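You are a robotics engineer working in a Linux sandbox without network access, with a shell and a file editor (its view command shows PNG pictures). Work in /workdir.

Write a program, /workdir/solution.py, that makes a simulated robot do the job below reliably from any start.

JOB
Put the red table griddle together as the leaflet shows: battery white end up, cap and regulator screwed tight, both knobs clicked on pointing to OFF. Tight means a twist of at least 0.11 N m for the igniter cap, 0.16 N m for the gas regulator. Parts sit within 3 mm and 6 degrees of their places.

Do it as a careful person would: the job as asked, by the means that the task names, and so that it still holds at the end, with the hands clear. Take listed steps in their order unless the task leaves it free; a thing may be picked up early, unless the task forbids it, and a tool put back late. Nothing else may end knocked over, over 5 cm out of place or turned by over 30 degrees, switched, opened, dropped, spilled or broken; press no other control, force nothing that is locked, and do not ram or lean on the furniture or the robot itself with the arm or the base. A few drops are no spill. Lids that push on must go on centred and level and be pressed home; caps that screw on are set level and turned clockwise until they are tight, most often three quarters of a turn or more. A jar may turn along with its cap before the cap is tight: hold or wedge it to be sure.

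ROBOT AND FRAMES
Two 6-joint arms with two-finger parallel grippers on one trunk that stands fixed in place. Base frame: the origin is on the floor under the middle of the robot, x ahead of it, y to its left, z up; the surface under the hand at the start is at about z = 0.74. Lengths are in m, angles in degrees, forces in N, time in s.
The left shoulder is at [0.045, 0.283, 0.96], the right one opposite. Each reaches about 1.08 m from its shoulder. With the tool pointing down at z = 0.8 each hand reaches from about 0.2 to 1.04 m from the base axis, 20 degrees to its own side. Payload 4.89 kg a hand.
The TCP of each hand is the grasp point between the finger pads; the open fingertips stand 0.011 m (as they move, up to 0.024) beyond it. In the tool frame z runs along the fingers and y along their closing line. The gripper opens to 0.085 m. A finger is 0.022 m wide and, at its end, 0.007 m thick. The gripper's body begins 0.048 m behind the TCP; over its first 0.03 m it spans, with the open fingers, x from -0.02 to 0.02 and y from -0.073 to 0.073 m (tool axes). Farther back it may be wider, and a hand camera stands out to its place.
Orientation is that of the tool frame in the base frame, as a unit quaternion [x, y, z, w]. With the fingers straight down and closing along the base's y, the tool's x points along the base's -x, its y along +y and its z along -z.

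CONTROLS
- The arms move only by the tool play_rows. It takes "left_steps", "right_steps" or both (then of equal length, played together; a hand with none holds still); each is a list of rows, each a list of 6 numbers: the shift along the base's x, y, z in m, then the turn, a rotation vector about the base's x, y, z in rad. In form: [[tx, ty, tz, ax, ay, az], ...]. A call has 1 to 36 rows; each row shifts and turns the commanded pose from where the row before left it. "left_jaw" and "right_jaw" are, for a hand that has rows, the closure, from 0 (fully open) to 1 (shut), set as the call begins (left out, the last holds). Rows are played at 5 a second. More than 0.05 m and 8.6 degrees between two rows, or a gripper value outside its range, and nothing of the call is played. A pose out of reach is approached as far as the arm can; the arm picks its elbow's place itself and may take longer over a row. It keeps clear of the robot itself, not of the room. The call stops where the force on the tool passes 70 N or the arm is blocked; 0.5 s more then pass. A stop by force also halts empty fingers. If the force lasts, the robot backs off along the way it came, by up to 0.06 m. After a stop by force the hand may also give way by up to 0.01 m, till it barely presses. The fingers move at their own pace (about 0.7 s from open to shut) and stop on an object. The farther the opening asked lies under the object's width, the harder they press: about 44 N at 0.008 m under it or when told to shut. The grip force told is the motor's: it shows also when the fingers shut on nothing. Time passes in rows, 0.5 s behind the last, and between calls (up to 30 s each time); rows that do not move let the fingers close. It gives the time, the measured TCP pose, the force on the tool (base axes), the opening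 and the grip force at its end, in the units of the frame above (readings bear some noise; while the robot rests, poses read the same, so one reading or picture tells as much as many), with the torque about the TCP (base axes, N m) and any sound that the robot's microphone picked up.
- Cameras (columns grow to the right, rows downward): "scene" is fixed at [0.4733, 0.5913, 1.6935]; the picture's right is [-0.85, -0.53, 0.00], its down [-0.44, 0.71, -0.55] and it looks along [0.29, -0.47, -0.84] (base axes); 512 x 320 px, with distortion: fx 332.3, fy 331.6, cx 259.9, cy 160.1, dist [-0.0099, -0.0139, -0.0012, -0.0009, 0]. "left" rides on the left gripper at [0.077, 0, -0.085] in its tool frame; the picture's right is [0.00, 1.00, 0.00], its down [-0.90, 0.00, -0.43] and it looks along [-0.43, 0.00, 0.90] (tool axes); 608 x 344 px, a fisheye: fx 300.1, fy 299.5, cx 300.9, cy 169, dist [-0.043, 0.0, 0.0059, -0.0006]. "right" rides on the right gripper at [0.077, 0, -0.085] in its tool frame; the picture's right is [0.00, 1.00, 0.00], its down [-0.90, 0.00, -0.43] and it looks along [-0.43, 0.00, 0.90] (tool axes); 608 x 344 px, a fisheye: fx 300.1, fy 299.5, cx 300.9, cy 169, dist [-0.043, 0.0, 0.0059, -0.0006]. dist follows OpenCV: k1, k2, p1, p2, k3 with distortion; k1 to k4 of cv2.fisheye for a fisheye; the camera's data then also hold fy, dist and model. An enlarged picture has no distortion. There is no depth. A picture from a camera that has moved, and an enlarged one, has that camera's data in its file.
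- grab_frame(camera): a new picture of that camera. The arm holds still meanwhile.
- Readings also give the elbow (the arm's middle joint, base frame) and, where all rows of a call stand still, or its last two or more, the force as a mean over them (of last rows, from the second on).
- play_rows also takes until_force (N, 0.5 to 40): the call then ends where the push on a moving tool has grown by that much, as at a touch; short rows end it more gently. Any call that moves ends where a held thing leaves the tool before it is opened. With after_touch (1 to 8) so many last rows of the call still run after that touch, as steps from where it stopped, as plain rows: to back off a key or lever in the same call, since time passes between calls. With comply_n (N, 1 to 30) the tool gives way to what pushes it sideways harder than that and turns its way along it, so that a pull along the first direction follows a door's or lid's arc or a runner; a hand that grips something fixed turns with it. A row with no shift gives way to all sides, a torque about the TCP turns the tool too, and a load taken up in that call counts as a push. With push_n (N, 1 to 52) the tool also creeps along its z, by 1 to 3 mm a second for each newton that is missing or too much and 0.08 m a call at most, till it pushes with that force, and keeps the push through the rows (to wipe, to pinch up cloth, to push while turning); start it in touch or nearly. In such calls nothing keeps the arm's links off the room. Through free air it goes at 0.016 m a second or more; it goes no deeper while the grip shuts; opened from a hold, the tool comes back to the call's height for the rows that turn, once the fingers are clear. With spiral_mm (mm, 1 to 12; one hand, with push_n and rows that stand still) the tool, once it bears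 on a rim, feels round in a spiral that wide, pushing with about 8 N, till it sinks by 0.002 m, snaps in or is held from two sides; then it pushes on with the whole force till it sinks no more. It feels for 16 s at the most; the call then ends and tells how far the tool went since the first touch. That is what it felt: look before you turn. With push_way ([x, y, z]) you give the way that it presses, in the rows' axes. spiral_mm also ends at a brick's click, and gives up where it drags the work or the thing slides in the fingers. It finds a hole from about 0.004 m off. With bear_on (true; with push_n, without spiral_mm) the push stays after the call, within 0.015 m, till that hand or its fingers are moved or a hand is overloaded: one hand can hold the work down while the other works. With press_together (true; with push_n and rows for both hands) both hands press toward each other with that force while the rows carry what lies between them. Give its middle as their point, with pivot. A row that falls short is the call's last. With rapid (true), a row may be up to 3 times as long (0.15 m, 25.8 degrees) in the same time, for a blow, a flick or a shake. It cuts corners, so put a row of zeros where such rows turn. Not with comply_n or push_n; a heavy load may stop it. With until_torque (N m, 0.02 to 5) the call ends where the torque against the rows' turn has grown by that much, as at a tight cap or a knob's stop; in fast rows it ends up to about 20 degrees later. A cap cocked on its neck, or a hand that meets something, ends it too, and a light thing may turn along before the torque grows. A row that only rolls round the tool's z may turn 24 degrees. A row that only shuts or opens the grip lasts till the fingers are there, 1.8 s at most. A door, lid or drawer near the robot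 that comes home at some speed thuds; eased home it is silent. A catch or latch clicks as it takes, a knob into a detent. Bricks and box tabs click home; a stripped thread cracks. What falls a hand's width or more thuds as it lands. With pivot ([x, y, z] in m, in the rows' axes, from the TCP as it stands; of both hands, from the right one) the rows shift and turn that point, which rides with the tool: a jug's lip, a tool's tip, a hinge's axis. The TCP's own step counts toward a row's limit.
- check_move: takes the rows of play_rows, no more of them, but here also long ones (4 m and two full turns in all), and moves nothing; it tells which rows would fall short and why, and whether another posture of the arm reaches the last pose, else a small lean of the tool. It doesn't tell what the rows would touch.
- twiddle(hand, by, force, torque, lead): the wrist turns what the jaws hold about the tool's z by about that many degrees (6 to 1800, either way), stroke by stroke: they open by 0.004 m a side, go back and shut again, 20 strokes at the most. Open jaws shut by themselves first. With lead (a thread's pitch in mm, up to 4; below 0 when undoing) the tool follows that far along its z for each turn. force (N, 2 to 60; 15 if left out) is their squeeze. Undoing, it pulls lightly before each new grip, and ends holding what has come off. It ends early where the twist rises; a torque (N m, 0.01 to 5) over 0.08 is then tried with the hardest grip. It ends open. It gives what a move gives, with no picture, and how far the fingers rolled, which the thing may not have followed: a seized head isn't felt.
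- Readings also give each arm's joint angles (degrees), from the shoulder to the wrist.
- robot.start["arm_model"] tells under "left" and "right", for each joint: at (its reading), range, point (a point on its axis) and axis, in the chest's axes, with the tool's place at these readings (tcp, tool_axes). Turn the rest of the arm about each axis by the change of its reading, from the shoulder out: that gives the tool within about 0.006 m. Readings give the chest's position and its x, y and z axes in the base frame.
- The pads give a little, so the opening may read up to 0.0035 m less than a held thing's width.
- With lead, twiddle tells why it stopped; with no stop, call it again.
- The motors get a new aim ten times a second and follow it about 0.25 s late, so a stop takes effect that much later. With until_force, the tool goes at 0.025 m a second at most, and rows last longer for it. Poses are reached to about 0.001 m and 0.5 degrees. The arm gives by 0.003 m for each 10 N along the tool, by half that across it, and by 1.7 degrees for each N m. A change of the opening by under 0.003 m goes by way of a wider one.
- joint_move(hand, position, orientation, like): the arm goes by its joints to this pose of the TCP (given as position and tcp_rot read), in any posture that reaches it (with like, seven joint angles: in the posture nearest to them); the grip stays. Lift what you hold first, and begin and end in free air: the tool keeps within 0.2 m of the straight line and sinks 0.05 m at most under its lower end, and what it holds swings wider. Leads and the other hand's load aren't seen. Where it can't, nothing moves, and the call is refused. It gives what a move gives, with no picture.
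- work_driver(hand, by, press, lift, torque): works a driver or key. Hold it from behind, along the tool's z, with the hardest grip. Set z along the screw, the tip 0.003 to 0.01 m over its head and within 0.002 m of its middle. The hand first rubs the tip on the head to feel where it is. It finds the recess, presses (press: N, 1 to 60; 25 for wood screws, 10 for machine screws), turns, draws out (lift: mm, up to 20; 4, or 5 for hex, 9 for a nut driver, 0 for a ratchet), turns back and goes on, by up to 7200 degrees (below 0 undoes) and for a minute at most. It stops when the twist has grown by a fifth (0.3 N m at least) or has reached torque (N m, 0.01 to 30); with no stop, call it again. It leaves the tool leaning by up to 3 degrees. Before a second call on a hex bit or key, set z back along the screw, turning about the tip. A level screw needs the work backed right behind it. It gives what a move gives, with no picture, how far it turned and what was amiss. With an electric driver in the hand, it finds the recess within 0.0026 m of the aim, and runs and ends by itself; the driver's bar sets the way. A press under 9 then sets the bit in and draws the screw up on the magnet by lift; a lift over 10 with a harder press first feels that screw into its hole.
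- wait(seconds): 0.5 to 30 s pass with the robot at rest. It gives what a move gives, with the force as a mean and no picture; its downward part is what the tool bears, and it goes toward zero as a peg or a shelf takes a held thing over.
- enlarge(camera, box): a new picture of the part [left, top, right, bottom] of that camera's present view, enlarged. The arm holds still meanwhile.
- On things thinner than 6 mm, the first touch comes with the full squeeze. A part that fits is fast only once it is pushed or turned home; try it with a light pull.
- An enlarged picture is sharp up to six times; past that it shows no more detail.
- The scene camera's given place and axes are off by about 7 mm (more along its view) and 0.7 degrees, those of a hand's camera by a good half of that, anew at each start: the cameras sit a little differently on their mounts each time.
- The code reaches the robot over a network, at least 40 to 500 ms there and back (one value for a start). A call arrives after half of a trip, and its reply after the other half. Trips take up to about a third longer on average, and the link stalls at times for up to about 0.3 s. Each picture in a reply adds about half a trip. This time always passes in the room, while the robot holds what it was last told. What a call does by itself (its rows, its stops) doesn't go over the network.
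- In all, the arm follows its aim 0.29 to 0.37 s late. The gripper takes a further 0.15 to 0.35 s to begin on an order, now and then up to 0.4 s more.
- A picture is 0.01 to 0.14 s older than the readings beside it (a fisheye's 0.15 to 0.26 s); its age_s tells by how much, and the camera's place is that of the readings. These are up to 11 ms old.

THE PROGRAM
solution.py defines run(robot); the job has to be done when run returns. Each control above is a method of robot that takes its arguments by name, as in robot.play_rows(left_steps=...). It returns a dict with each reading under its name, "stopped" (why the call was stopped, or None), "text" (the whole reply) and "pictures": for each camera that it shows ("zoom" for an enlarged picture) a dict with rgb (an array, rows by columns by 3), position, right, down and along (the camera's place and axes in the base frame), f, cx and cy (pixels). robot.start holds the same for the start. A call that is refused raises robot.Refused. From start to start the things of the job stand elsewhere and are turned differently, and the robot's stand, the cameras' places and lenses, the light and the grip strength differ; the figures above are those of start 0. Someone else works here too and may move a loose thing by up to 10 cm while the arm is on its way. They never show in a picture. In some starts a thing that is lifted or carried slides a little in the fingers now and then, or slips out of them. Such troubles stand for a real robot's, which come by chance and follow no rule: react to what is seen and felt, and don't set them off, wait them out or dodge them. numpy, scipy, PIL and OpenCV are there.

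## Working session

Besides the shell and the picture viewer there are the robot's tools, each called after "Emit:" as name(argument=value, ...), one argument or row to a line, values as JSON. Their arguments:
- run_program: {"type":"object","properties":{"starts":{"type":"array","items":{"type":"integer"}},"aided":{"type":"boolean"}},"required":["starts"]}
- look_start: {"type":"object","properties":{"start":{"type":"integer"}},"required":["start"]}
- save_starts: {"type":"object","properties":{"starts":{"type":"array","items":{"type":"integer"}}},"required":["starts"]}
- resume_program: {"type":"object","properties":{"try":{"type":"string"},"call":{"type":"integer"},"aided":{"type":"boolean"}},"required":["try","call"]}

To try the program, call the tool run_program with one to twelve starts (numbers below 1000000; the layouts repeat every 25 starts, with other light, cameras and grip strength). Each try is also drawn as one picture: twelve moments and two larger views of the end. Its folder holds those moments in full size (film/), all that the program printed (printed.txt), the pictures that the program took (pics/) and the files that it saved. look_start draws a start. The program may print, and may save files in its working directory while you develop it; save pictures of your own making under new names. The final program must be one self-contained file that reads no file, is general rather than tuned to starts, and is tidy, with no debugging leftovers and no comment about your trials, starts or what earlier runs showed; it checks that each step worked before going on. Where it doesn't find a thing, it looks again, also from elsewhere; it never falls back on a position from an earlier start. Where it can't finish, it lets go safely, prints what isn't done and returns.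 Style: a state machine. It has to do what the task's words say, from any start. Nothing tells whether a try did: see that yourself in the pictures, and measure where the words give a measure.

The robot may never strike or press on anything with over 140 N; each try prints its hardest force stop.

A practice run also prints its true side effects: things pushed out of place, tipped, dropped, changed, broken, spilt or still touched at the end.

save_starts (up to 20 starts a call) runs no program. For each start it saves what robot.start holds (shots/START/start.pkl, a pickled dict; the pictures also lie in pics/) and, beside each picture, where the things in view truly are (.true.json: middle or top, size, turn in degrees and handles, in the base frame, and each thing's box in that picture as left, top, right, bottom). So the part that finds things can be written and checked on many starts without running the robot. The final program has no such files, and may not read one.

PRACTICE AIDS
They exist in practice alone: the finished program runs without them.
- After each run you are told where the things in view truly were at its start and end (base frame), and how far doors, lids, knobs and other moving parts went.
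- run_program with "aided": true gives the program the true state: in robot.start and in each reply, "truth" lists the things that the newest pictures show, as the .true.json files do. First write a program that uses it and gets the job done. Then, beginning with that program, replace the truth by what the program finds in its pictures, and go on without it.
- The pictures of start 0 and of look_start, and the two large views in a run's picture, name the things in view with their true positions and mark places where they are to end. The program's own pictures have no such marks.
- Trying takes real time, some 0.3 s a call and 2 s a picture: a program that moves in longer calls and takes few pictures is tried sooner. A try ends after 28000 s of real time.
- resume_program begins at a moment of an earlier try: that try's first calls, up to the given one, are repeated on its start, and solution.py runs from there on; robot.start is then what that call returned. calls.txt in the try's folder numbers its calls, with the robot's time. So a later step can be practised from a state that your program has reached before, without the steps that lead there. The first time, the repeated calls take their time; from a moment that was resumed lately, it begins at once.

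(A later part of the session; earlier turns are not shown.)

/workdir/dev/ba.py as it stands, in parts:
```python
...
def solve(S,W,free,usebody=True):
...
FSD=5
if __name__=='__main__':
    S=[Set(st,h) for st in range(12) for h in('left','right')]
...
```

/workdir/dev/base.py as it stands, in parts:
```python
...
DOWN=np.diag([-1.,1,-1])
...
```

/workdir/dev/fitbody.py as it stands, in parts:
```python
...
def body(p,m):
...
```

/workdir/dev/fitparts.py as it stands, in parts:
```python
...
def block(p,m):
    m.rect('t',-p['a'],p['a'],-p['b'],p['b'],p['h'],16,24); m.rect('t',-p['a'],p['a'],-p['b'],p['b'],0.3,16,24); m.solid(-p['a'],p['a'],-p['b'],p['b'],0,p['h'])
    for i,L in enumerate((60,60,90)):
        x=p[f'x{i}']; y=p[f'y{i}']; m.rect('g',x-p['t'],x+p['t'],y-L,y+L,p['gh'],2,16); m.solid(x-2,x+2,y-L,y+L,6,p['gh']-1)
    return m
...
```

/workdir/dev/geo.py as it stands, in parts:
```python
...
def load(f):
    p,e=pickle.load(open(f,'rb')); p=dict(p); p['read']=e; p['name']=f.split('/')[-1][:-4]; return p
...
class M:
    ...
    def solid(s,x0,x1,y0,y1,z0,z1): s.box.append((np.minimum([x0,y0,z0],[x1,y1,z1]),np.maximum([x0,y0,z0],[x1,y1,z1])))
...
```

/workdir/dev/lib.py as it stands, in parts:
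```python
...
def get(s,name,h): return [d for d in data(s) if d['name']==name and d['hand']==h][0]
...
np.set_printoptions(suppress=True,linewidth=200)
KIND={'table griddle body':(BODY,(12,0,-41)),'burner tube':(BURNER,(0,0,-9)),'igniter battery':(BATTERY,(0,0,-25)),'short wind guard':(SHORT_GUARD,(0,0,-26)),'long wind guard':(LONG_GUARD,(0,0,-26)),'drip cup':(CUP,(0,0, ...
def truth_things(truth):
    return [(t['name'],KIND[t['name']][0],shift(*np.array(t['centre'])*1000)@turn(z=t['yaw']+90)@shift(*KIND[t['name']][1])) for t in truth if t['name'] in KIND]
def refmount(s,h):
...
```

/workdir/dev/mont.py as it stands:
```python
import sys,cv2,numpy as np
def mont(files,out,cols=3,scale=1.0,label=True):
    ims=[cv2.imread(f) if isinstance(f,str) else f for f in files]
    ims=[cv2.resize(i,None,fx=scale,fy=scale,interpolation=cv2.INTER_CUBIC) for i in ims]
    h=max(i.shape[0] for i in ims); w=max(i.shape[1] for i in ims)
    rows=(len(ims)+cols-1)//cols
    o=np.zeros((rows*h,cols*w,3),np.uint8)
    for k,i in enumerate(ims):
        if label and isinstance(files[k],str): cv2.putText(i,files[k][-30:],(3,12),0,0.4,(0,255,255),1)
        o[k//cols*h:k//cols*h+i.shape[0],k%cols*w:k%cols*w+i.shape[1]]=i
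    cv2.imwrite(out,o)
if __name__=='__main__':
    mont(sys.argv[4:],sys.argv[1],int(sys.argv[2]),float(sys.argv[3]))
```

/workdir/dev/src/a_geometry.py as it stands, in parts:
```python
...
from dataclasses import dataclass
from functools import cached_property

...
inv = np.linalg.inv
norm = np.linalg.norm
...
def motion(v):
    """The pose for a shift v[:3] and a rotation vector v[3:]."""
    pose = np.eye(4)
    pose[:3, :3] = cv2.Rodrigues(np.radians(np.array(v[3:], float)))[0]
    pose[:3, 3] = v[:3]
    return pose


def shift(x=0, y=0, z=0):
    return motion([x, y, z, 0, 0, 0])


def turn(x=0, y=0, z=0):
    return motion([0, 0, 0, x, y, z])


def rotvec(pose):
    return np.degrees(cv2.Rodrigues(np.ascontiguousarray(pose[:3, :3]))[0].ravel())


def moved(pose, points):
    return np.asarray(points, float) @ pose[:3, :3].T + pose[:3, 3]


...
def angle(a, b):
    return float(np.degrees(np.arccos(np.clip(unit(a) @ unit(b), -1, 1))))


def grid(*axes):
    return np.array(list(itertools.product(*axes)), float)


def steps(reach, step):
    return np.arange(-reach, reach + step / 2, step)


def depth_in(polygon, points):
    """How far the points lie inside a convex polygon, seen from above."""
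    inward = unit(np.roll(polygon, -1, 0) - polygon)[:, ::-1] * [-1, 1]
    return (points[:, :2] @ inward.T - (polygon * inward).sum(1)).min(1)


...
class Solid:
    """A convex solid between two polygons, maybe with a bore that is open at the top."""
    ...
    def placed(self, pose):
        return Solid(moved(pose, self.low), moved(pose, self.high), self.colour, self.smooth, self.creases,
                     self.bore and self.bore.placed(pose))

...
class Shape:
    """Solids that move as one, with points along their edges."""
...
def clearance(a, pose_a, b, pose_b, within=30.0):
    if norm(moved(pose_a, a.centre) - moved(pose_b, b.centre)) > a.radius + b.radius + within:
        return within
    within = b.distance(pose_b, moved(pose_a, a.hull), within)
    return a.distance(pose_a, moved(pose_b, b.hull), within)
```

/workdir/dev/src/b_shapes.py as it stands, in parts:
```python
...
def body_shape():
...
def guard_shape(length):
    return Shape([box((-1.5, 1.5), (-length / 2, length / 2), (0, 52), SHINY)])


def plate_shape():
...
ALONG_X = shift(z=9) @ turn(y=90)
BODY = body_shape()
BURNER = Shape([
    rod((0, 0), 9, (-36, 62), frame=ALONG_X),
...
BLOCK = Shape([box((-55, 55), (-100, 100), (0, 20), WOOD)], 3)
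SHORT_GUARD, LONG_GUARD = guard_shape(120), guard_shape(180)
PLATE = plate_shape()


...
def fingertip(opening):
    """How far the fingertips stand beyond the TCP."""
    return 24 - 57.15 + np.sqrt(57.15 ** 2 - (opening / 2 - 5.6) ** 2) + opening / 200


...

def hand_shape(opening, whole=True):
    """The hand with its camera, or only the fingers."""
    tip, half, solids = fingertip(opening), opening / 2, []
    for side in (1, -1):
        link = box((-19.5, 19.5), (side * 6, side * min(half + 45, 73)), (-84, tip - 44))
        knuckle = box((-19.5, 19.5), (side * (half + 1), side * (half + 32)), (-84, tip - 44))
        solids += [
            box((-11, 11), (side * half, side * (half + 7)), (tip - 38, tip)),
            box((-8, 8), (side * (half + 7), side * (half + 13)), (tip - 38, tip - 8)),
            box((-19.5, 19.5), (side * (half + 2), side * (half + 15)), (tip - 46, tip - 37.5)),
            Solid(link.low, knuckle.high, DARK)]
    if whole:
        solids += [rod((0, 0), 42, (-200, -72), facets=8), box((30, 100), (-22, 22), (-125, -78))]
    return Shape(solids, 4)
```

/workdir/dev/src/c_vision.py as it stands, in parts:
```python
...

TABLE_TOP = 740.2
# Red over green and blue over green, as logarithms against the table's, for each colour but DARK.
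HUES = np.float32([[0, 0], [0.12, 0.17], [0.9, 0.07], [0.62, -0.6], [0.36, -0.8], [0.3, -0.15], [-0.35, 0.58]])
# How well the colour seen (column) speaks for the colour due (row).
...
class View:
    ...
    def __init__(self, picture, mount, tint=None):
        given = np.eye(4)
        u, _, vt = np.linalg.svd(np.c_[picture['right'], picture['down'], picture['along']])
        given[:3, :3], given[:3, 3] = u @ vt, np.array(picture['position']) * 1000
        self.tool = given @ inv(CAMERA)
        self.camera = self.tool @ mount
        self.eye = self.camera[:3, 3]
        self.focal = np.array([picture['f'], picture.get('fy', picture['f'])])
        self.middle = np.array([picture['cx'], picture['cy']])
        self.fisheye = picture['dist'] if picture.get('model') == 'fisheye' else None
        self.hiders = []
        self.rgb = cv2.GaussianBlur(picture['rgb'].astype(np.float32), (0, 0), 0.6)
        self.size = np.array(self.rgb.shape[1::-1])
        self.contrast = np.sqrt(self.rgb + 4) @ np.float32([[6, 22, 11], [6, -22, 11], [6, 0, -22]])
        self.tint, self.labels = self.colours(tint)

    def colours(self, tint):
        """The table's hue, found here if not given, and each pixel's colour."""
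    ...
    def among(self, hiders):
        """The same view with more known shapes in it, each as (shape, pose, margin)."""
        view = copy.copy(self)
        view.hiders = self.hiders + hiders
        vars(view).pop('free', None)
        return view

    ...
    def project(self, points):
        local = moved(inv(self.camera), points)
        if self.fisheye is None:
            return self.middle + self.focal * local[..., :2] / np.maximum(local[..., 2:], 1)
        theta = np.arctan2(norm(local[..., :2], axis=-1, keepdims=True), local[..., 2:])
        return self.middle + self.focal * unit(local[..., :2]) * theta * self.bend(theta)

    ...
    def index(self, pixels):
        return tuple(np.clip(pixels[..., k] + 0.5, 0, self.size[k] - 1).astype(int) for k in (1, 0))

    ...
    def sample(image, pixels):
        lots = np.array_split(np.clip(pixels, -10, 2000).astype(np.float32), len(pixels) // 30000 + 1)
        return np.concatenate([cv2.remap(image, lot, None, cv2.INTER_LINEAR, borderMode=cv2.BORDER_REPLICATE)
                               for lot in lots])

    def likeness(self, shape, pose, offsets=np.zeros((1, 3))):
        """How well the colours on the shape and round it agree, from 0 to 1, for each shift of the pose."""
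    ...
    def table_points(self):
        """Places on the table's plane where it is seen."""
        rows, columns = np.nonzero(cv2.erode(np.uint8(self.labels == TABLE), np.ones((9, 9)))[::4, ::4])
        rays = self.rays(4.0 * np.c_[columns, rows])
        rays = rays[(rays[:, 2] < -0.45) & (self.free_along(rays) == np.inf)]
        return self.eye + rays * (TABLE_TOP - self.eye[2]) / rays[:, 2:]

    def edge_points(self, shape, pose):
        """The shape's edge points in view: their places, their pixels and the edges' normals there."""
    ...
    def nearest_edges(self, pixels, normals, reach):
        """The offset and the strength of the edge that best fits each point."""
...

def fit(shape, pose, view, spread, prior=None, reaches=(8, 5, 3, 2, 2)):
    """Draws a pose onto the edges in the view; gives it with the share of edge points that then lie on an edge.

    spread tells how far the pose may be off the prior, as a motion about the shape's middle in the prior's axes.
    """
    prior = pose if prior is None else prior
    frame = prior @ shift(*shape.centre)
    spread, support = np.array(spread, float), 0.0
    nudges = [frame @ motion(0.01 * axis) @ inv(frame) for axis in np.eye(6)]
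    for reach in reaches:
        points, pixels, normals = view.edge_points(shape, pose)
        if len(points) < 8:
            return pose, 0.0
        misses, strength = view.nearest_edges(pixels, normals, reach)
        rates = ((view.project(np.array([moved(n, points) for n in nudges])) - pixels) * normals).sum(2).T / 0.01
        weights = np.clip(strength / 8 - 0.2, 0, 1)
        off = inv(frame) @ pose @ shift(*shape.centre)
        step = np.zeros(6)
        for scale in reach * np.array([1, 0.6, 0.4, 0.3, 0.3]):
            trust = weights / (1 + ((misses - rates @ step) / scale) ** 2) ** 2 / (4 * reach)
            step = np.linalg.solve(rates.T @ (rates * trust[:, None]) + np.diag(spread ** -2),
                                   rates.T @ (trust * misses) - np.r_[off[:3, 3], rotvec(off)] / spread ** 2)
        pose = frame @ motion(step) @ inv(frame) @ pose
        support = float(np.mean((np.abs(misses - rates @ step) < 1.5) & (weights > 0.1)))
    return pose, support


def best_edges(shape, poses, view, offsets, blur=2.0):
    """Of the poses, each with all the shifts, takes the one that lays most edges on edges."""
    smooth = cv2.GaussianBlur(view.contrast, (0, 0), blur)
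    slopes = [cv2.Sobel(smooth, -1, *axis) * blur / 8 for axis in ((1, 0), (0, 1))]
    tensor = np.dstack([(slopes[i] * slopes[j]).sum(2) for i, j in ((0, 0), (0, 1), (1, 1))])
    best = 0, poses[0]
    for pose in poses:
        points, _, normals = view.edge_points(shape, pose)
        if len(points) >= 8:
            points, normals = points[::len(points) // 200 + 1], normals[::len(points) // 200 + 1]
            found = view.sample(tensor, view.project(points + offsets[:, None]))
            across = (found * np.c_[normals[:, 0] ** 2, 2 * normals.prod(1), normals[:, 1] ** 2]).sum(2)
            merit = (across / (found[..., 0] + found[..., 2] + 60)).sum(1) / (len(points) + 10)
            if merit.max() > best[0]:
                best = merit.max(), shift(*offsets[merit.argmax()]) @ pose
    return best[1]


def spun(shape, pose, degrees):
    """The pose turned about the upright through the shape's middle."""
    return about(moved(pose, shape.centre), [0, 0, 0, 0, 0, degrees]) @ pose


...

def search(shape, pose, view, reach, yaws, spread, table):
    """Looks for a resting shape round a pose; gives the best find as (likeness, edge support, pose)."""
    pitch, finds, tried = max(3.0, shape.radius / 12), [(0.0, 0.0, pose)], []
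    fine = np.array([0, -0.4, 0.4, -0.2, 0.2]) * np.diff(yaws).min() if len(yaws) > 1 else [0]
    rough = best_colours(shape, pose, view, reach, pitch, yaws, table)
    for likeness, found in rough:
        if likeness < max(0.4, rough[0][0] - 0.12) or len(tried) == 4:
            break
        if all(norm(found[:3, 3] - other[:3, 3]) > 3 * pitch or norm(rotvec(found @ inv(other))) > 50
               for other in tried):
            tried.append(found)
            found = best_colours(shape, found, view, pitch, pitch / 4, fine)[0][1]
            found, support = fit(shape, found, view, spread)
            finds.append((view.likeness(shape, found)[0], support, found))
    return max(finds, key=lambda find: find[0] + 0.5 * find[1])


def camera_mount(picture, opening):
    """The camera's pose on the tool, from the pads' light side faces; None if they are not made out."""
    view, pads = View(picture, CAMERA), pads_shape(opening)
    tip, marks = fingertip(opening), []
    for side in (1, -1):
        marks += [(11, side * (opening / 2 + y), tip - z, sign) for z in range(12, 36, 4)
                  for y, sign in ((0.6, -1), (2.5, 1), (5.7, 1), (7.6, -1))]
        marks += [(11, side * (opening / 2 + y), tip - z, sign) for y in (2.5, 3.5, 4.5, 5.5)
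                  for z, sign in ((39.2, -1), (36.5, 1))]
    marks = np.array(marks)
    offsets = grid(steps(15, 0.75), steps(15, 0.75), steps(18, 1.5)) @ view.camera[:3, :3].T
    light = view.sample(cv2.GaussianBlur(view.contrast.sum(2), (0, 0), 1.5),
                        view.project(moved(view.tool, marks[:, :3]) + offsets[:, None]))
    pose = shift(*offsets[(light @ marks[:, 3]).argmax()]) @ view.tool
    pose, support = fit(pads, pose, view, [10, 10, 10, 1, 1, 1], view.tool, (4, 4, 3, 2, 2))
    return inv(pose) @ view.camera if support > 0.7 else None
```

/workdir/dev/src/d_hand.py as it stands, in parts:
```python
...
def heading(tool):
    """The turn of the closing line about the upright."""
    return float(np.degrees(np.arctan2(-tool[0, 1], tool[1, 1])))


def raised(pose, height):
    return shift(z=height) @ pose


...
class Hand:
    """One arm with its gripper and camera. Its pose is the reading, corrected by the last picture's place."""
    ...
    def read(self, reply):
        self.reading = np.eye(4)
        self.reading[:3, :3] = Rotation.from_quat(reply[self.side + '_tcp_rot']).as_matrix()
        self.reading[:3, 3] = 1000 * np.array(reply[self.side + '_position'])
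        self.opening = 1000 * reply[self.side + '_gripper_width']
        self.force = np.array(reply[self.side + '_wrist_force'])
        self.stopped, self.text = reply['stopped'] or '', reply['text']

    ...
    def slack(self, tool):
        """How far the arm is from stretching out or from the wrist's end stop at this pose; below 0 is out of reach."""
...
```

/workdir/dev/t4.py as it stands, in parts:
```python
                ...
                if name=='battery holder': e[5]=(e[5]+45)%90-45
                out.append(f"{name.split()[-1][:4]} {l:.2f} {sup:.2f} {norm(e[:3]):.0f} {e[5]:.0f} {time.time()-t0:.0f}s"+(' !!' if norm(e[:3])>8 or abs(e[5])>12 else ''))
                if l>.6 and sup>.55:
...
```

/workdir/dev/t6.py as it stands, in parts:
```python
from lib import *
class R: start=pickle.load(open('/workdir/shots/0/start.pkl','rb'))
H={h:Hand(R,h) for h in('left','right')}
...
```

```bash
cd /workdir/dev && python - <<'E'
s=open('src/c_vision.py').read()
a=s.index('def fit('); b=s.index('def best_edges')
s=s[:a]+'''def fit(shape, pose, view, spread, prior=None, frame=None, reaches=(8, 5, 3, 2, 2)):
    """Draws a pose onto the edges in the view; gives it with the share of edge points that then lie on an edge.

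    spread tells how far the pose may be off the prior, as a motion in frame (by default at the shape's middle).
    """
    prior = pose if prior is None else prior
    frame = shift(*moved(prior, shape.centre)) if frame is None else frame
    spread, support = np.array(spread, float), 0.0
    nudges = [frame @ motion(0.01 * axis) @ inv(frame) for axis in np.eye(6)]
    for reach in reaches:
        points, pixels, normals = view.edge_points(shape, pose)
        if len(points) < 8:
            return pose, 0.0
        misses, strength = view.nearest_edges(pixels, normals, reach)
        rates = ((view.project(np.array([moved(n, points) for n in nudges])) - pixels) * normals).sum(2).T / 0.01
        weights = np.clip(strength / 8 - 0.2, 0, 1)
        off = inv(frame) @ pose @ inv(prior) @ frame
        step = np.zeros(6)
        for scale in reach * np.array([1, 0.6, 0.4, 0.3, 0.3]):
            trust = weights / (1 + ((misses - rates @ step) / scale) ** 2) ** 2 / (4 * reach)
            step = np.linalg.solve(rates.T @ (rates * trust[:, None]) + np.diag(spread ** -2),
                                   rates.T @ (trust * misses) - np.r_[off[:3, 3], rotvec(off)] / spread ** 2)
        pose = frame @ motion(step) @ inv(frame) @ pose
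        support = float(np.mean((np.abs(misses - rates @ step) < 1.5) & (weights > 0.1)))
    return pose, support


'''+s[b:]
s=s.replace("view.tool, (4, 4, 3, 2, 2))","view.tool, reaches=(4, 4, 3, 2, 2))")
s=s.replace('''def search(shape, pose, view, reach, yaws, spread, table):
    """Looks for a resting shape round a pose; gives the best find as (likeness, edge support, pose)."""
    pitch, finds, tried = max(3.0, shape.radius / 12), [(0.0, 0.0, pose)], []''','''def search(shape, pose, view, reach, yaws, table=None):
    """Looks for a resting shape round a pose; gives the best find's merit, from 0 to 1, and its pose."""
    pitch, finds, tried = max(3.0, shape.radius / 14), [(0.0, pose)], []''')
s=s.replace('''            found, support = fit(shape, found, view, spread)
            finds.append((view.likeness(shape, found)[0], support, found))
    return max(finds, key=lambda find: find[0] + 0.5 * find[1])''','''            found = best_edges(shape, [spun(shape, found, yaw) for yaw in fine], view,
                               grid(steps(pitch, pitch / 4), steps(pitch, pitch / 4), [0]))
            found, support = fit(shape, found, view, RESTING)
            finds.append((np.sqrt(view.likeness(shape, found)[0] * support), found))
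    return max(finds, key=lambda find: find[0])''')
s=s.replace("TABLE_TOP = 740.2\n","TABLE_TOP = 740.2\nRESTING = 3, 3, 0.4, 0.1, 0.1, 3\n")
s=s.replace('''    smooth = cv2.GaussianBlur(view.contrast, (0, 0), blur)
    slopes = [cv2.Sobel(smooth, -1, *axis) * blur / 8 for axis in ((1, 0), (0, 1))]
    tensor = np.dstack([(slopes[i] * slopes[j]).sum(2) for i, j in ((0, 0), (0, 1), (1, 1))])
''','').replace("view.sample(tensor,","view.sample(view.slopes,").replace("offsets, blur=2.0):","offsets):")
s=s.replace('''        self.tint, self.labels = self.colours(tint)
''','''        smooth = cv2.GaussianBlur(self.contrast, (0, 0), 1.7)
        slopes = [cv2.Sobel(smooth, -1, *axis) / 4 for axis in ((1, 0), (0, 1))]
        self.slopes = np.dstack([(slopes[i] * slopes[j]).sum(2) for i, j in ((0, 0), (0, 1), (1, 1))])
        self.tint, self.labels = self.colours(tint)
''')
open('src/c_vision.py','w').write(s)
E
cat > src/e_things.py <<'E'


# ---------------------------------------------------------------- the parts and their places

ROUND = tuple(range(-180, 180, 15))


@dataclass(frozen=True, eq=False)
class Kind:
    name: str
    shape: Shape
    yaws: tuple = (0,)          # the turns to try in a search
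    grip: tuple = (0, 0, 0)     # the middle of the hold
    depth: float = 8.0          # how far the fingertips go past it
    width: float = 3.0
    grip_yaws: tuple = (0,)     # of the closing line, from the thing's y
    same: tuple = (0,)          # the turns that leave the thing as it is
    lean: float = 45.0          # how far the hand may lean about the closing line
    entry: float = 0.0          # how far over its seat the part may first touch
    rest: float = 0.0           # how far over its seat it is let go
    click: float = 0.0          # the push that clicks it on, in N
    lead: float = 0.0           # the pitch of its thread
    twist: float = 0.0          # the twist that it is tightened with, in N m

    def grasps(self, lean):
        """The tool's poses in the thing's frame, as (lean, pose), the upright ones first."""
        return [(tilt, shift(*self.grip) @ turn(z=yaw) @ DOWN @ turn(y=tilt)
                 @ shift(z=self.depth - 0.12 * abs(tilt) - fingertip(self.width)))
                for tilt in (0, -8, 8, -15, 15, -23, 23, -32, 32, -45, 45) if abs(tilt) <= min(lean, self.lean)
                for yaw in self.grip_yaws]


BODY = Kind('body', body_shape(), steps(24, 8), (-88.5, 0, 62), grip_yaws=(90, -90), lean=0)
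BLOCK = Kind('guard block', BLOCK_SHAPE, steps(40, 8))
HOLDER = Kind('battery holder', HOLDER_SHAPE, steps(37.5, 15))
BURNER = Kind('burner tube', BURNER_SHAPE, steps(176, 8), (0, 0, 9), 6.5, 18, (0, 180), entry=9.5)
BATTERY = Kind('battery', BATTERY_SHAPE, grip=(0, 0, 41), depth=9, width=14, same=ROUND, entry=42, rest=13)
CAP = Kind('igniter cap', CAP_SHAPE, grip=(0, 0, 12), width=28, same=ROUND, entry=18, rest=4.5, lead=2, twist=0.22)
REGULATOR = Kind('gas regulator', REGULATOR_SHAPE, grip=(0, 0, 28), width=36, same=ROUND,
                 entry=12, rest=7, lead=1.5, twist=0.3)
KNOB = Kind('knob', KNOB_SHAPE, steps(170, 20), (0, 0, 10), 6.5, 36, ROUND, entry=12, click=25)
LONG_GUARD, SHORT_GUARD = (
    Kind(name, guard_shape(length), steps(86, 8), (0, 0, 46), 6, grip_yaws=(90,), same=(0, 180), lean=15, entry=23)
    for name, length in (('long guard', 180), ('short guard', 120)))
CUP = Kind('drip cup', CUP_SHAPE, steps(82.5, 15), (0, 0, 34), width=52, same=(0, 180), entry=23)
PLATE = Kind('cooking plate', plate_shape(), steps(40, 8), (88.5, 0, 30), grip_yaws=(90, -90), lean=15, entry=12)


class Thing:
    """A thing on the table, or one that rides on a base: a holder, the body or a hand."""

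    def __init__(self, kind, seat=None, base=None, local=None):
        self.kind, self.shape, self.seat = kind, kind.shape, seat
        self.base, self.local = base, local
        self.home, self.done, self.failures = None, False, 0

    @property
    def pose(self):
        if self.base is None:
            return self.local
        return None if self.base.pose is None else self.base.pose @ self.local

    def put(self, pose, base=None):
        self.base, self.local = base, pose if base is None else inv(base.pose) @ pose

    def points(self):
        return moved(self.pose, self.shape.hull)


def leaflet(holder, block):
    """The parts in the leaflet's order, each with its seat on the body."""
    return [
        Thing(BURNER, shift(0, 60, 33.7)),
        Thing(BURNER, shift(0, -60, 33.7)),
        Thing(BATTERY, shift(-133, 110, 16), holder, shift(z=6)),
        Thing(CAP, shift(-133, 110, 48)),
        Thing(REGULATOR, shift(-133, -110, 50)),
        Thing(KNOB, shift(-133, 43, 48)),
        Thing(KNOB, shift(-133, -43, 48)),
        Thing(LONG_GUARD, shift(95.6, 28, 33), block, shift(40, 0, 6)),
        Thing(SHORT_GUARD, shift(0, -145.6, 33) @ turn(z=90), block, shift(0, 0, 6)),
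        Thing(SHORT_GUARD, shift(0, 145.6, 33) @ turn(z=90), block, shift(-40, 0, 6)),
        Thing(CUP, shift(117.5, -102.1, 15)),
        Thing(PLATE, shift(z=70))]


class World:
    """Where the things are, as far as the pictures have shown."""

    def __init__(self):
        self.body, self.block, self.holder = Thing(BODY), Thing(BLOCK), Thing(HOLDER)
        self.parts = leaflet(self.holder, self.block)
        self.things = [self.body, self.block, self.holder] + self.parts
        self.table = np.zeros((0, 2), np.float32)

    def riders(self, base):
        return [thing for thing in self.parts if thing.base is base]

    def known(self, *but):
        return [thing for thing in self.things if thing.pose is not None and thing not in but]

    def loose(self):
        """What lies on the table by itself, the things that are easiest to tell first."""
        order = [BODY, PLATE, BLOCK, HOLDER, CAP, BURNER, KNOB, REGULATOR, CUP]
        return sorted((thing for thing in self.things if thing.base is None),
                      key=lambda thing: (order + [thing.kind]).index(thing.kind))

    def sight(self, view, *but):
        return view.among([(thing.shape, thing.pose, 1.0) for thing in self.known(*but)])

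    def add_table(self, view):
        self.table = cv2.convexHull(np.vstack([self.table, np.float32(view.table_points()[:, :2])]))[:, 0]

    def search(self, thing, view, pose, reach, yaws):
        """Looks for a thing together with what rides on it."""
        riders = self.riders(thing)
        shape = thing.shape if not riders else Shape(
            thing.shape.solids + [solid.placed(rider.local) for rider in riders for solid in rider.shape.solids], 3)
        return search(shape, pose, self.sight(view, thing, *riders), reach, yaws, self.table)

    def confirm(self, thing, view):
        """Looks for a thing right where it is thought to be."""
        step = min(15, 250 / thing.shape.radius)
        yaws = [0] if thing.kind.same is ROUND else steps(3 * step, step)
        if thing.kind is CUP:
            yaws = np.r_[yaws, yaws + 90]
        return self.search(thing, view, thing.pose, 4 * max(3.0, thing.shape.radius / 14), yaws)

    def hunt(self, thing, view):
        """Looks for a thing all over the view."""
        middle = view.eye + view.camera[:3, 2] * (TABLE_TOP - view.eye[2]) / view.camera[2, 2]
        return self.search(thing, view, shift(*middle), view.eye[2] - TABLE_TOP, thing.kind.yaws)

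    def place(self, thing, pose):
        """Takes a find. Where something else has moved a thing, its home goes with it."""
        if thing.home is None:
            thing.home = pose
        elif thing.pose is not None and norm((pose - thing.pose)[:3, 3]) > 15:
            thing.home = pose @ inv(thing.pose) @ thing.home
        thing.put(pose)

    def gap(self, shape, pose, *but):
        """The least gap from a shape to the things."""
        return min(clearance(shape, pose, thing.shape, thing.pose) for thing in self.known(*but))

    def top_along(self, start, end, radius, *but):
        """The height of the highest thing within radius of a level path."""
        points = np.vstack([thing.points() for thing in self.known(*but)])
        way, to = (end - start)[:2], points[:, :2] - start[:2]
        off = norm(to - np.clip(to @ way / (way @ way + 1e-9), 0, 1)[:, None] * way, axis=1)
        return points[off < radius, 2].max(initial=TABLE_TOP)

    def free_spots(self, part):
        """Upright poses on the table that have room all round, the nearest to both arms first."""
        spots = grid(np.arange(660, 860, 20), np.arange(-340, 560, 20), [TABLE_TOP])
        spots = spots[depth_in(self.table, spots) > part.shape.radius + 25]
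        poses = (shift(*spot) @ turn(z=heading(self.body.pose))
                 for spot in spots[np.argsort(norm(spots[:, :2] - [660, 0], axis=1))])
        return list(itertools.islice((pose for pose in poses if self.gap(part.shape, pose, part) >= 30), 4))


# ---------------------------------------------------------------- choosing a hold

CARRY_HEIGHT = TABLE_TOP + 100


@dataclass
class Plan:
    hand: Hand
    grasp: np.ndarray   # the tool in the part's frame
    start: np.ndarray   # the part where it lies
    goal: np.ndarray    # the part where it is to go
    spare: float        # how much wider than the part the jaws are as they come down


def reaches(hand, part_pose, grasp, lift=True):
    tool = part_pose @ grasp
    top = raised(tool, CARRY_HEIGHT - part_pose[2, 3] if lift else 50)
    return tool[2, 2] < -0.65 and abs(tool[2, 1]) < 0.2 and min(hand.slack(tool), hand.slack(top)) > 0


def best_end(world, part, hand, grasp, poses, spares, lift):
    """Of the poses that are all the same to a part, the best for this hold, as (cost, pose, spare)."""
    best = np.inf, None, 0
    options = [(abs(heading(pose @ grasp) + 15 * hand.sign) / 60, pose)
               for pose in poses if reaches(hand, pose, grasp, lift)]
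    for awkward, pose in sorted(options, key=lambda option: option[0]):
        for spare in spares:
            cost = awkward + (spares[0] - spare) / 8
            if cost < best[0]:
                shape, tool = hand_shape(part.kind.width + spare), pose @ grasp
                gap = world.gap(shape, tool, part)
                if gap > 0.8 and moved(tool, shape.hull)[:, 2].min() > TABLE_TOP + 0.8:
                    cost += max(0, 5 - gap) / 2
                    best = min(best, (cost, pose, spare), key=lambda option: option[0])
    return best


def plan_move(world, hands, part, goals, lean=45, lift=True):
    """The best way to take a part to one of the goals, or None."""
    kind, best = part.kind, (np.inf, None)
    starts, goals = ([pose @ turn(z=yaw) for pose in poses for yaw in kind.same] for poses in ([part.pose], goals))
    for (tilt, grasp), hand in itertools.product(kind.grasps(lean), hands):
        cost = abs(tilt) / 8 + (hand.sign * (part.pose[1, 3] - 40) < 0)
        if cost < best[0] and any(reaches(hand, goal, grasp, lift) for goal in goals):
            first, start, spare = best_end(world, part, hand, grasp, starts, (20, 14, 9), lift)
            if cost + first < best[0]:
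                last, goal, _ = best_end(world, part, hand, grasp, goals, (9,), lift)
                if cost + first + last < best[0]:
                    best = cost + first + last, Plan(hand, grasp, start, goal, spare)
    return best[1]
E
python - <<'E'
import re
s=open('/workdir/dev/src/b_shapes.py').read()
s=s.replace("BODY = body_shape()\n","").replace("SHORT_GUARD, LONG_GUARD = guard_shape(120), guard_shape(180)\nPLATE = plate_shape()\n","")
s=re.sub(r'^(BURNER|BATTERY|HOLDER|CAP|REGULATOR|KNOB|CUP|BLOCK) =',r'\1_SHAPE =',s,flags=re.M)
s=s.replace("def hand_shape","@lru_cache(maxsize=32)\ndef hand_shape")
open('/workdir/dev/src/b_shapes.py','w').write(s)
s=open('/workdir/dev/src/a_geometry.py').read().replace("import cached_property","import cached_property, lru_cache"); open('/workdir/dev/src/a_geometry.py','w').write(s)
s=open('/workdir/dev/lib.py').read().replace("KIND[t['name']][0],shift","KIND[t['name']][0].shape,shift"); open('/workdir/dev/lib.py','w').write(s)
E
cat > t7.py <<'E'
from lib import *
import sys
class R: start=pickle.load(open('/workdir/shots/0/start.pkl','rb'))
H=[Hand(R,h) for h in('left','right')]
def world(s):
    W=World(); th=truth_things(get(s,'s1','right')['truth']); th+=[t for t in truth_things(get(s,'s1','left')['truth']+get(s,'s2','right')['truth']) if not any(t[0]==u[0] for u in th)]
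    for t in W.loose():
        i=[i for i,u in enumerate(th) if u[1] is t.shape][0]; t.put(th.pop(i)[2])
    W.table=np.float32([[593,-400],[1270,-400],[1270,788],[593,788]]); return W
if __name__=='__main__':
  for s in map(int,sys.argv[1:]):
    W=world(s); W.body.put(W.body.pose@shift(-max(0,W.body.pose[0,3]-808))); W.block.put(W.block.pose@shift(-max(0,W.block.pose[0,3]-920))); out=[]
    t0=time.time()
    for p in W.parts:
        g=W.body.pose@p.seat
        pl=plan_move(W,H,p,[g],0 if p.kind.lead else 45); tag=''
        if pl is None: pl=plan_move(W,H,p,W.free_spots(p)); tag='STAGE'
        out.append(p.kind.name.split()[-1][:4]+' '+tag+('NONE' if pl is None else f'{pl.hand.side[0]} t{angle(pl.grasp[:3,2],np.array([0,0,-1.])):.0f} {heading(pl.start@pl.grasp):.0f}>{heading(pl.goal@pl.grasp):.0f} s{pl.spare}'))
        p.put(g,W.body)
    print(s,' | '.join(out),f'{time.time()-t0:.0f}s',flush=True)
E
python t7.py 0 1 2 3 4 5 > t7a.txt & python t7.py 6 7 8 9 10 11; wait; cat t7a.txt
```

```text
6 tube STAGENONE | tube r t0 -1>1 s20 | batt r t8 19>16 s20 | cap r t0 9>16 s20 | regu r t0 18>16 s20 | knob r t0 14>16 s20 | knob r t0 13>46 s20 | guar l t15 -86>-89 s20 | guar l t0 -86>1 s20 | guar l t0 -86>1 s20 | cup STAGEr t0 -2>1 s20 | plat l t8 -88>-89 s20 3s
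7 tube l t0 2>-1 s20 | tube r t0 -0>-1 s20 | batt r t0 19>14 s20 | cap r t0 11>14 s20 | regu r t0 12>14 s20 | knob r t0 47>-1 s20 | knob r t0 15>59 s20 | guar STAGENONE | guar l t0 -87>-1 s20 | guar l t0 -87>-1 s20 | cup STAGEr t8 19>-1 s20 | plat l t0 -91>-91 s20 2s
8 tube l t0 -2>-6 s9 | tube r t0 6>-6 s20 | batt r t0 16>9 s20 | cap r t0 20>9 s20 | regu r t0 16>9 s20 | knob r t0 20>-36 s20 | knob r t0 -23>24 s20 | guar l t8 -82>-96 s20 | guar l t0 -82>-6 s20 | guar l t0 -82>-6 s20 | cup STAGEr t15 -12>-6 s20 | plat l t8 -96>-96 s20 2s
9 tube l t0 2>-2 s20 | tube r t0 3>-2 s20 | batt r t8 20>13 s20 | cap r t0 16>13 s20 | regu r t0 17>13 s20 | knob r t0 30>-2 s20 | knob r t0 2>58 s20 | guar l t8 -81>-92 s20 | guar l t0 -81>-2 s20 | guar l t0 -81>-2 s20 | cup STAGEr t0 -15>-2 s20 | plat l t0 -93>-92 s20 2s
10 tube l t0 5>-7 s20 | tube r t0 -4>-7 s20 | batt r t8 13>8 s20 | cap r t0 16>8 s20 | regu r t0 19>8 s20 | knob r t0 27>-7 s20 | knob r t0 -2>23 s20 | guar l t8 -96>83 s20 | guar l t0 -96>-7 s20 | guar l t0 -96>-7 s20 | cup STAGEr t32 -27>-7 s20 | plat l t8 -95>-97 s20 1s
11 tube l t0 -5>-1 s20 | tube r t0 2>-1 s20 | batt r t8 20>14 s20 | cap r t0 -15>14 s20 | regu r t0 16>14 s20 | knob r t0 30>-16 s20 | knob r t0 29>29 s20 | guar STAGENONE | guar l t0 -95>-1 s20 | guar l t0 -95>-1 s20 | cup STAGEr t15 36>-1 s20 | plat l t8 -85>-91 s20 2s
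0 tube STAGENONE | tube r t0 -2>3 s20 | batt r t0 11>18 s20 | cap r t0 7>18 s20 | regu r t0 20>18 s20 | knob r t0 19>18 s20 | knob r t0 2>3 s20 | guar STAGENONE | guar l t8 -93>3 s20 | guar l t0 -93>3 s20 | cup STAGEr t15 -0>3 s20 | plat l t8 -93>-87 s20 4s
1 tube l t0 -4>-2 s9 | tube r t0 1>-2 s20 | batt r t0 13>13 s20 | cap r t0 13>13 s20 | regu r t0 17>13 s20 | knob r t0 34>-2 s20 | knob r t0 -34>28 s20 | guar l t8 -81>-92 s20 | guar l t0 -81>-2 s20 | guar l t0 -81>-2 s20 | cup STAGEr t0 6>-2 s20 | plat l t0 -89>-92 s20 2s
2 tube l t0 -4>2 s9 | tube r t0 -0>2 s20 | batt r t8 12>17 s20 | cap r t0 17>17 s20 | regu r t0 16>17 s20 | knob r t0 27>-13 s20 | knob r t0 -17>32 s20 | guar l t8 -80>-88 s20 | guar l t0 -80>2 s20 | guar l t0 -80>2 s20 | cup STAGEr t23 31>2 s20 | plat l t8 -92>-88 s20 2s
3 tube STAGENONE | tube r t0 -3>3 s20 | batt r t0 9>18 s20 | cap r t0 20>18 s20 | regu r t0 10>18 s20 | knob r t0 19>-12 s20 | knob r t0 7>33 s20 | guar l t8 84>-87 s20 | guar l t0 -96>3 s20 | guar l t0 -96>3 s20 | cup STAGEr t32 -10>3 s20 | plat l t0 -97>-87 s20 3s
4 tube STAGENONE | tube r t0 -0>3 s20 | batt r t8 15>18 s20 | cap r t0 21>18 s20 | regu r t0 8>18 s20 | knob r t0 21>3 s20 | knob r t0 5>3 s20 | guar l t8 74>-87 s20 | guar l t0 74>3 s20 | guar l t0 74>3 s20 | cup STAGEr t8 -19>3 s20 | plat l t0 -89>-87 s20 3s
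5 tube l t0 1>-1 s20 | tube r t0 1>-1 s20 | batt r t0 11>14 s20 | cap r t0 22>14 s20 | regu r t0 13>14 s20 | knob r t0 67>14 s20 | knob r t0 10>29 s20 | guar l t8 77>-91 s20 | guar l t0 -103>-1 s20 | guar l t0 -103>-1 s20 | cup STAGEr t23 17>-1 s20 | plat l t0 -92>-91 s20 2s
```

```bash
cd /workdir/dev && python - <<'E'
s=open('src/e_things.py').read()
a=s.index('    grip: tuple'); b=s.index('class Thing')
s=s[:a]+'''    grips: tuple = ()           # the middles of the holds
    depth: float = 8.0          # how far the fingertips go past such a middle
    width: float = 3.0
    grip_yaws: tuple = (0,)     # of the closing line, from the thing's y
    rolls: tuple = (0,)         # how far the closing line may slope
    same: tuple = (0,)          # the turns that leave the thing as it is
    lean: float = 45.0          # how far the hand may lean about the closing line
    entry: float = 0.0          # how far over its seat the part may first touch
    rest: float = 0.0           # how far over its seat it is let go
    click: float = 0.0          # the push that clicks it on, in N
    lead: float = 0.0           # the pitch of its thread
    twist: float = 0.0          # the twist that it is tightened with, in N m

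    def grasps(self, lean):
        """The tool's poses in the thing's frame, each with a cost, the plain ones first."""
        tilts = [tilt for tilt in (0, -8, 8, -15, 15, -23, 23, -32, 32, -45, 45) if abs(tilt) <= min(lean, self.lean)]
        grasps = [(abs(tilt) / 8 + abs(roll) / 4 + rank / 3,
                   shift(*grip) @ turn(z=yaw) @ DOWN @ turn(x=roll) @ turn(y=tilt)
                   @ shift(z=self.depth - 0.12 * abs(tilt) - 0.28 * abs(roll) - fingertip(self.width)))
                  for (rank, grip), yaw, roll, tilt
                  in itertools.product(enumerate(self.grips), self.grip_yaws, self.rolls, tilts)]
        return sorted(grasps, key=lambda grasp: grasp[0])


BODY = Kind('body', body_shape(), steps(24, 8), [(-88.5, 0, 62)], grip_yaws=(90, -90), lean=0)
BLOCK = Kind('guard block', BLOCK_SHAPE, steps(40, 8))
HOLDER = Kind('battery holder', HOLDER_SHAPE, steps(37.5, 15))
BURNER = Kind('burner tube', BURNER_SHAPE, steps(176, 8), [(0, 0, 9), (-25, 0, 9)], 6.8, 18, (0, 180),
              rolls=(0, -5, 5, -10, 10), entry=9.5)
BATTERY = Kind('battery', BATTERY_SHAPE, grips=[(0, 0, 41)], depth=9, width=14, same=ROUND, entry=42, rest=13)
CAP = Kind('igniter cap', CAP_SHAPE, grips=[(0, 0, 12)], width=28, same=ROUND, entry=18, rest=4.5, lead=2, twist=0.22)
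REGULATOR = Kind('gas regulator', REGULATOR_SHAPE, grips=[(0, 0, 28)], width=36, same=ROUND,
                 entry=12, rest=7, lead=1.5, twist=0.3)
KNOB = Kind('knob', KNOB_SHAPE, steps(170, 20), [(0, 0, 10)], 6.5, 36, ROUND, entry=12, click=25)
LONG_GUARD, SHORT_GUARD = (
    Kind(name, guard_shape(length), steps(86, 8), [(0, 0, 46)], 6.5, grip_yaws=(90,), same=(0, 180), lean=15, entry=23)
    for name, length in (('long guard', 180), ('short guard', 120)))
CUP = Kind('drip cup', CUP_SHAPE, steps(82.5, 15), [(0, -24.6, 34), (6, -24.6, 34)], same=(0, 180), entry=23)
PLATE = Kind('cooking plate', plate_shape(), steps(40, 8), [(88.5, 0, 29)], grip_yaws=(90, -90), lean=15, entry=12)


'''+s[b:]
s=s.replace('''    for (tilt, grasp), hand in itertools.product(kind.grasps(lean), hands):
        cost = abs(tilt) / 8 + (hand.sign * (part.pose[1, 3] - 40) < 0)
''','''    for (cost, grasp), hand in itertools.product(kind.grasps(lean), hands):
        cost += 2 * (hand.sign * (part.pose[1, 3] - 40) < 0)
''')
s=s.replace("(20, 14, 9), lift)","(20, 14, 9, 6), lift)").replace("abs(tool[2, 1]) < 0.2","abs(tool[2, 1]) < 0.25")
open('src/e_things.py','w').write(s)
s=open('src/b_shapes.py').read()
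a=s.index('        link = box'); b=s.index('    if whole')
s=s[:a]+'''        elbow = 61 + half / 6
        rings = [box((-19.5, 19.5), (side * inner, side * outer), (z, z)).low for inner, outer, z in (
            (7, elbow, tip - 92), (half + 2, half + 32, tip - 49), (half + 2, half + 14, tip - 38))]
        solids += [
            box((-11, 11), (side * half, side * (half + 7)), (tip - 38, tip)),
            box((-8, 8), (side * (half + 7), side * (half + 13)), (tip - 38, tip - 8)),
            Solid(rings[0], rings[1], DARK), Solid(rings[1], rings[2], DARK)]
'''+s[b:]
s=s.replace("(-200, -72), facets=8)","(-200, -64), facets=8)")
open('src/b_shapes.py','w').write(s)
s=open('t7.py').read().replace("-808","-800").replace("t{angle(pl.grasp[:3,2],np.array([0,0,-1.])):.0f}","t{np.degrees(np.arcsin(pl.grasp[2,0])):.0f} r{np.degrees(np.arcsin(pl.grasp[2,1])):.0f}")
open('t7.py','w').write(s)
E
python t7.py 0 1 2 3 4 5 > t7a.txt & python t7.py 6 7 8 9 10 11 >t7b.txt; wait; cat t7a.txt t7b.txt | sed 's/ r-\?0 / /g; s/ t-\?0 / /g; s/ s20//g'
```

```text
0 tube r r10 0>3 | tube r -2>3 | batt r 11>18 | cap r 7>18 | regu r 20>18 | knob r 19>18 | knob r 2>3 | guar STAGENONE | guar l -93>3 | guar l -93>3 | cup r t-15 -0>3 | plat l -93>-87 3s
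1 tube r r5 -4>-2 | tube r 1>-2 | batt r 13>13 | cap r 13>13 | regu r 17>13 | knob r 34>-2 | knob r -34>28 | guar l t-8 -81>-92 | guar l -81>-2 | guar l -81>-2 | cup r t-15 6>-2 | plat l -89>-92 2s
2 tube r r10 -4>2 | tube r -0>2 | batt r t-8 12>17 | cap r 17>17 | regu r 16>17 | knob r 27>-13 | knob r -17>32 | guar l t-8 -80>-88 | guar l -80>2 | guar l -80>2 | cup r t-23 31>2 | plat l -92>-88 1s
3 tube r t-8 r5 3>3 | tube r -3>3 | batt r 9>18 | cap r 20>18 | regu r 10>18 | knob r 19>-12 | knob r 7>33 | guar l t-8 84>-87 | guar l -96>3 | guar l -96>3 | cup r t-23 -10>3 | plat l -97>-87 2s
4 tube r r10 -4>3 | tube r -0>3 | batt r t-8 15>18 | cap r 21>18 | regu r 8>18 | knob r 21>3 | knob r 5>3 | guar l t-8 74>-87 | guar l 74>3 | guar l 74>3 | cup r t-15 -19>3 | plat l -89>-87 2s
5 tube r r5 1>-1 | tube r 1>-1 | batt r 11>14 | cap r 22>14 | regu r 13>14 | knob r 67>14 | knob r 10>29 | guar l t-8 77>-91 | guar l -103>-1 | guar l -103>-1 | cup r t-23 17>-1 | plat l -92>-91 1s
6 tube r r10 -4>1 | tube r -1>1 | batt r t-8 19>16 | cap r 9>16 | regu r 18>16 | knob r 14>16 | knob r 13>46 | guar l t-15 -86>-89 | guar l -86>1 | guar l -86>1 | cup r t-15 -2>1 | plat l -88>-89 3s
7 tube r t-8 2>-1 s14 | tube r -0>-1 | batt r 19>14 | cap r 11>14 | regu r 12>14 | knob r 47>-1 | knob r 15>59 | guar STAGENONE | guar l -87>-1 | guar l -87>-1 | cup r t-15 19>-1 | plat l -91>-91 1s
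8 tube r r5 -2>-6 | tube r 6>-6 | batt r 16>9 | cap r 20>9 | regu r 16>9 | knob r 20>-36 | knob r -23>24 | guar l t-8 -82>-96 | guar l -82>-6 | guar l -82>-6 | cup r t-8 -12>-6 | plat l -96>-96 2s
9 tube r t-8 2>-2 | tube r 3>-2 | batt r t-8 20>13 | cap r 16>13 | regu r 17>13 | knob r 30>-2 | knob r 2>58 | guar l t-8 -81>-92 | guar l -81>-2 | guar l -81>-2 | cup r t-15 -15>-2 | plat l -93>-92 1s
10 tube r t-8 5>-7 | tube r -4>-7 | batt r t-8 13>8 | cap r 16>8 | regu r 19>8 | knob r 27>-7 | knob r -2>23 | guar l t8 -96>83 | guar l -96>-7 | guar l -96>-7 | cup r t-23 -27>-7 | plat l -95>-97 1s
11 tube r t-8 -5>-1 | tube r 2>-1 | batt r t-8 20>14 | cap r 15>14 | regu r 16>14 | knob r 30>-16 | knob r 29>29 | guar STAGENONE | guar l -95>-1 | guar l -95>-1 | cup r t-15 36>-1 | plat l -85>-91 2s
```

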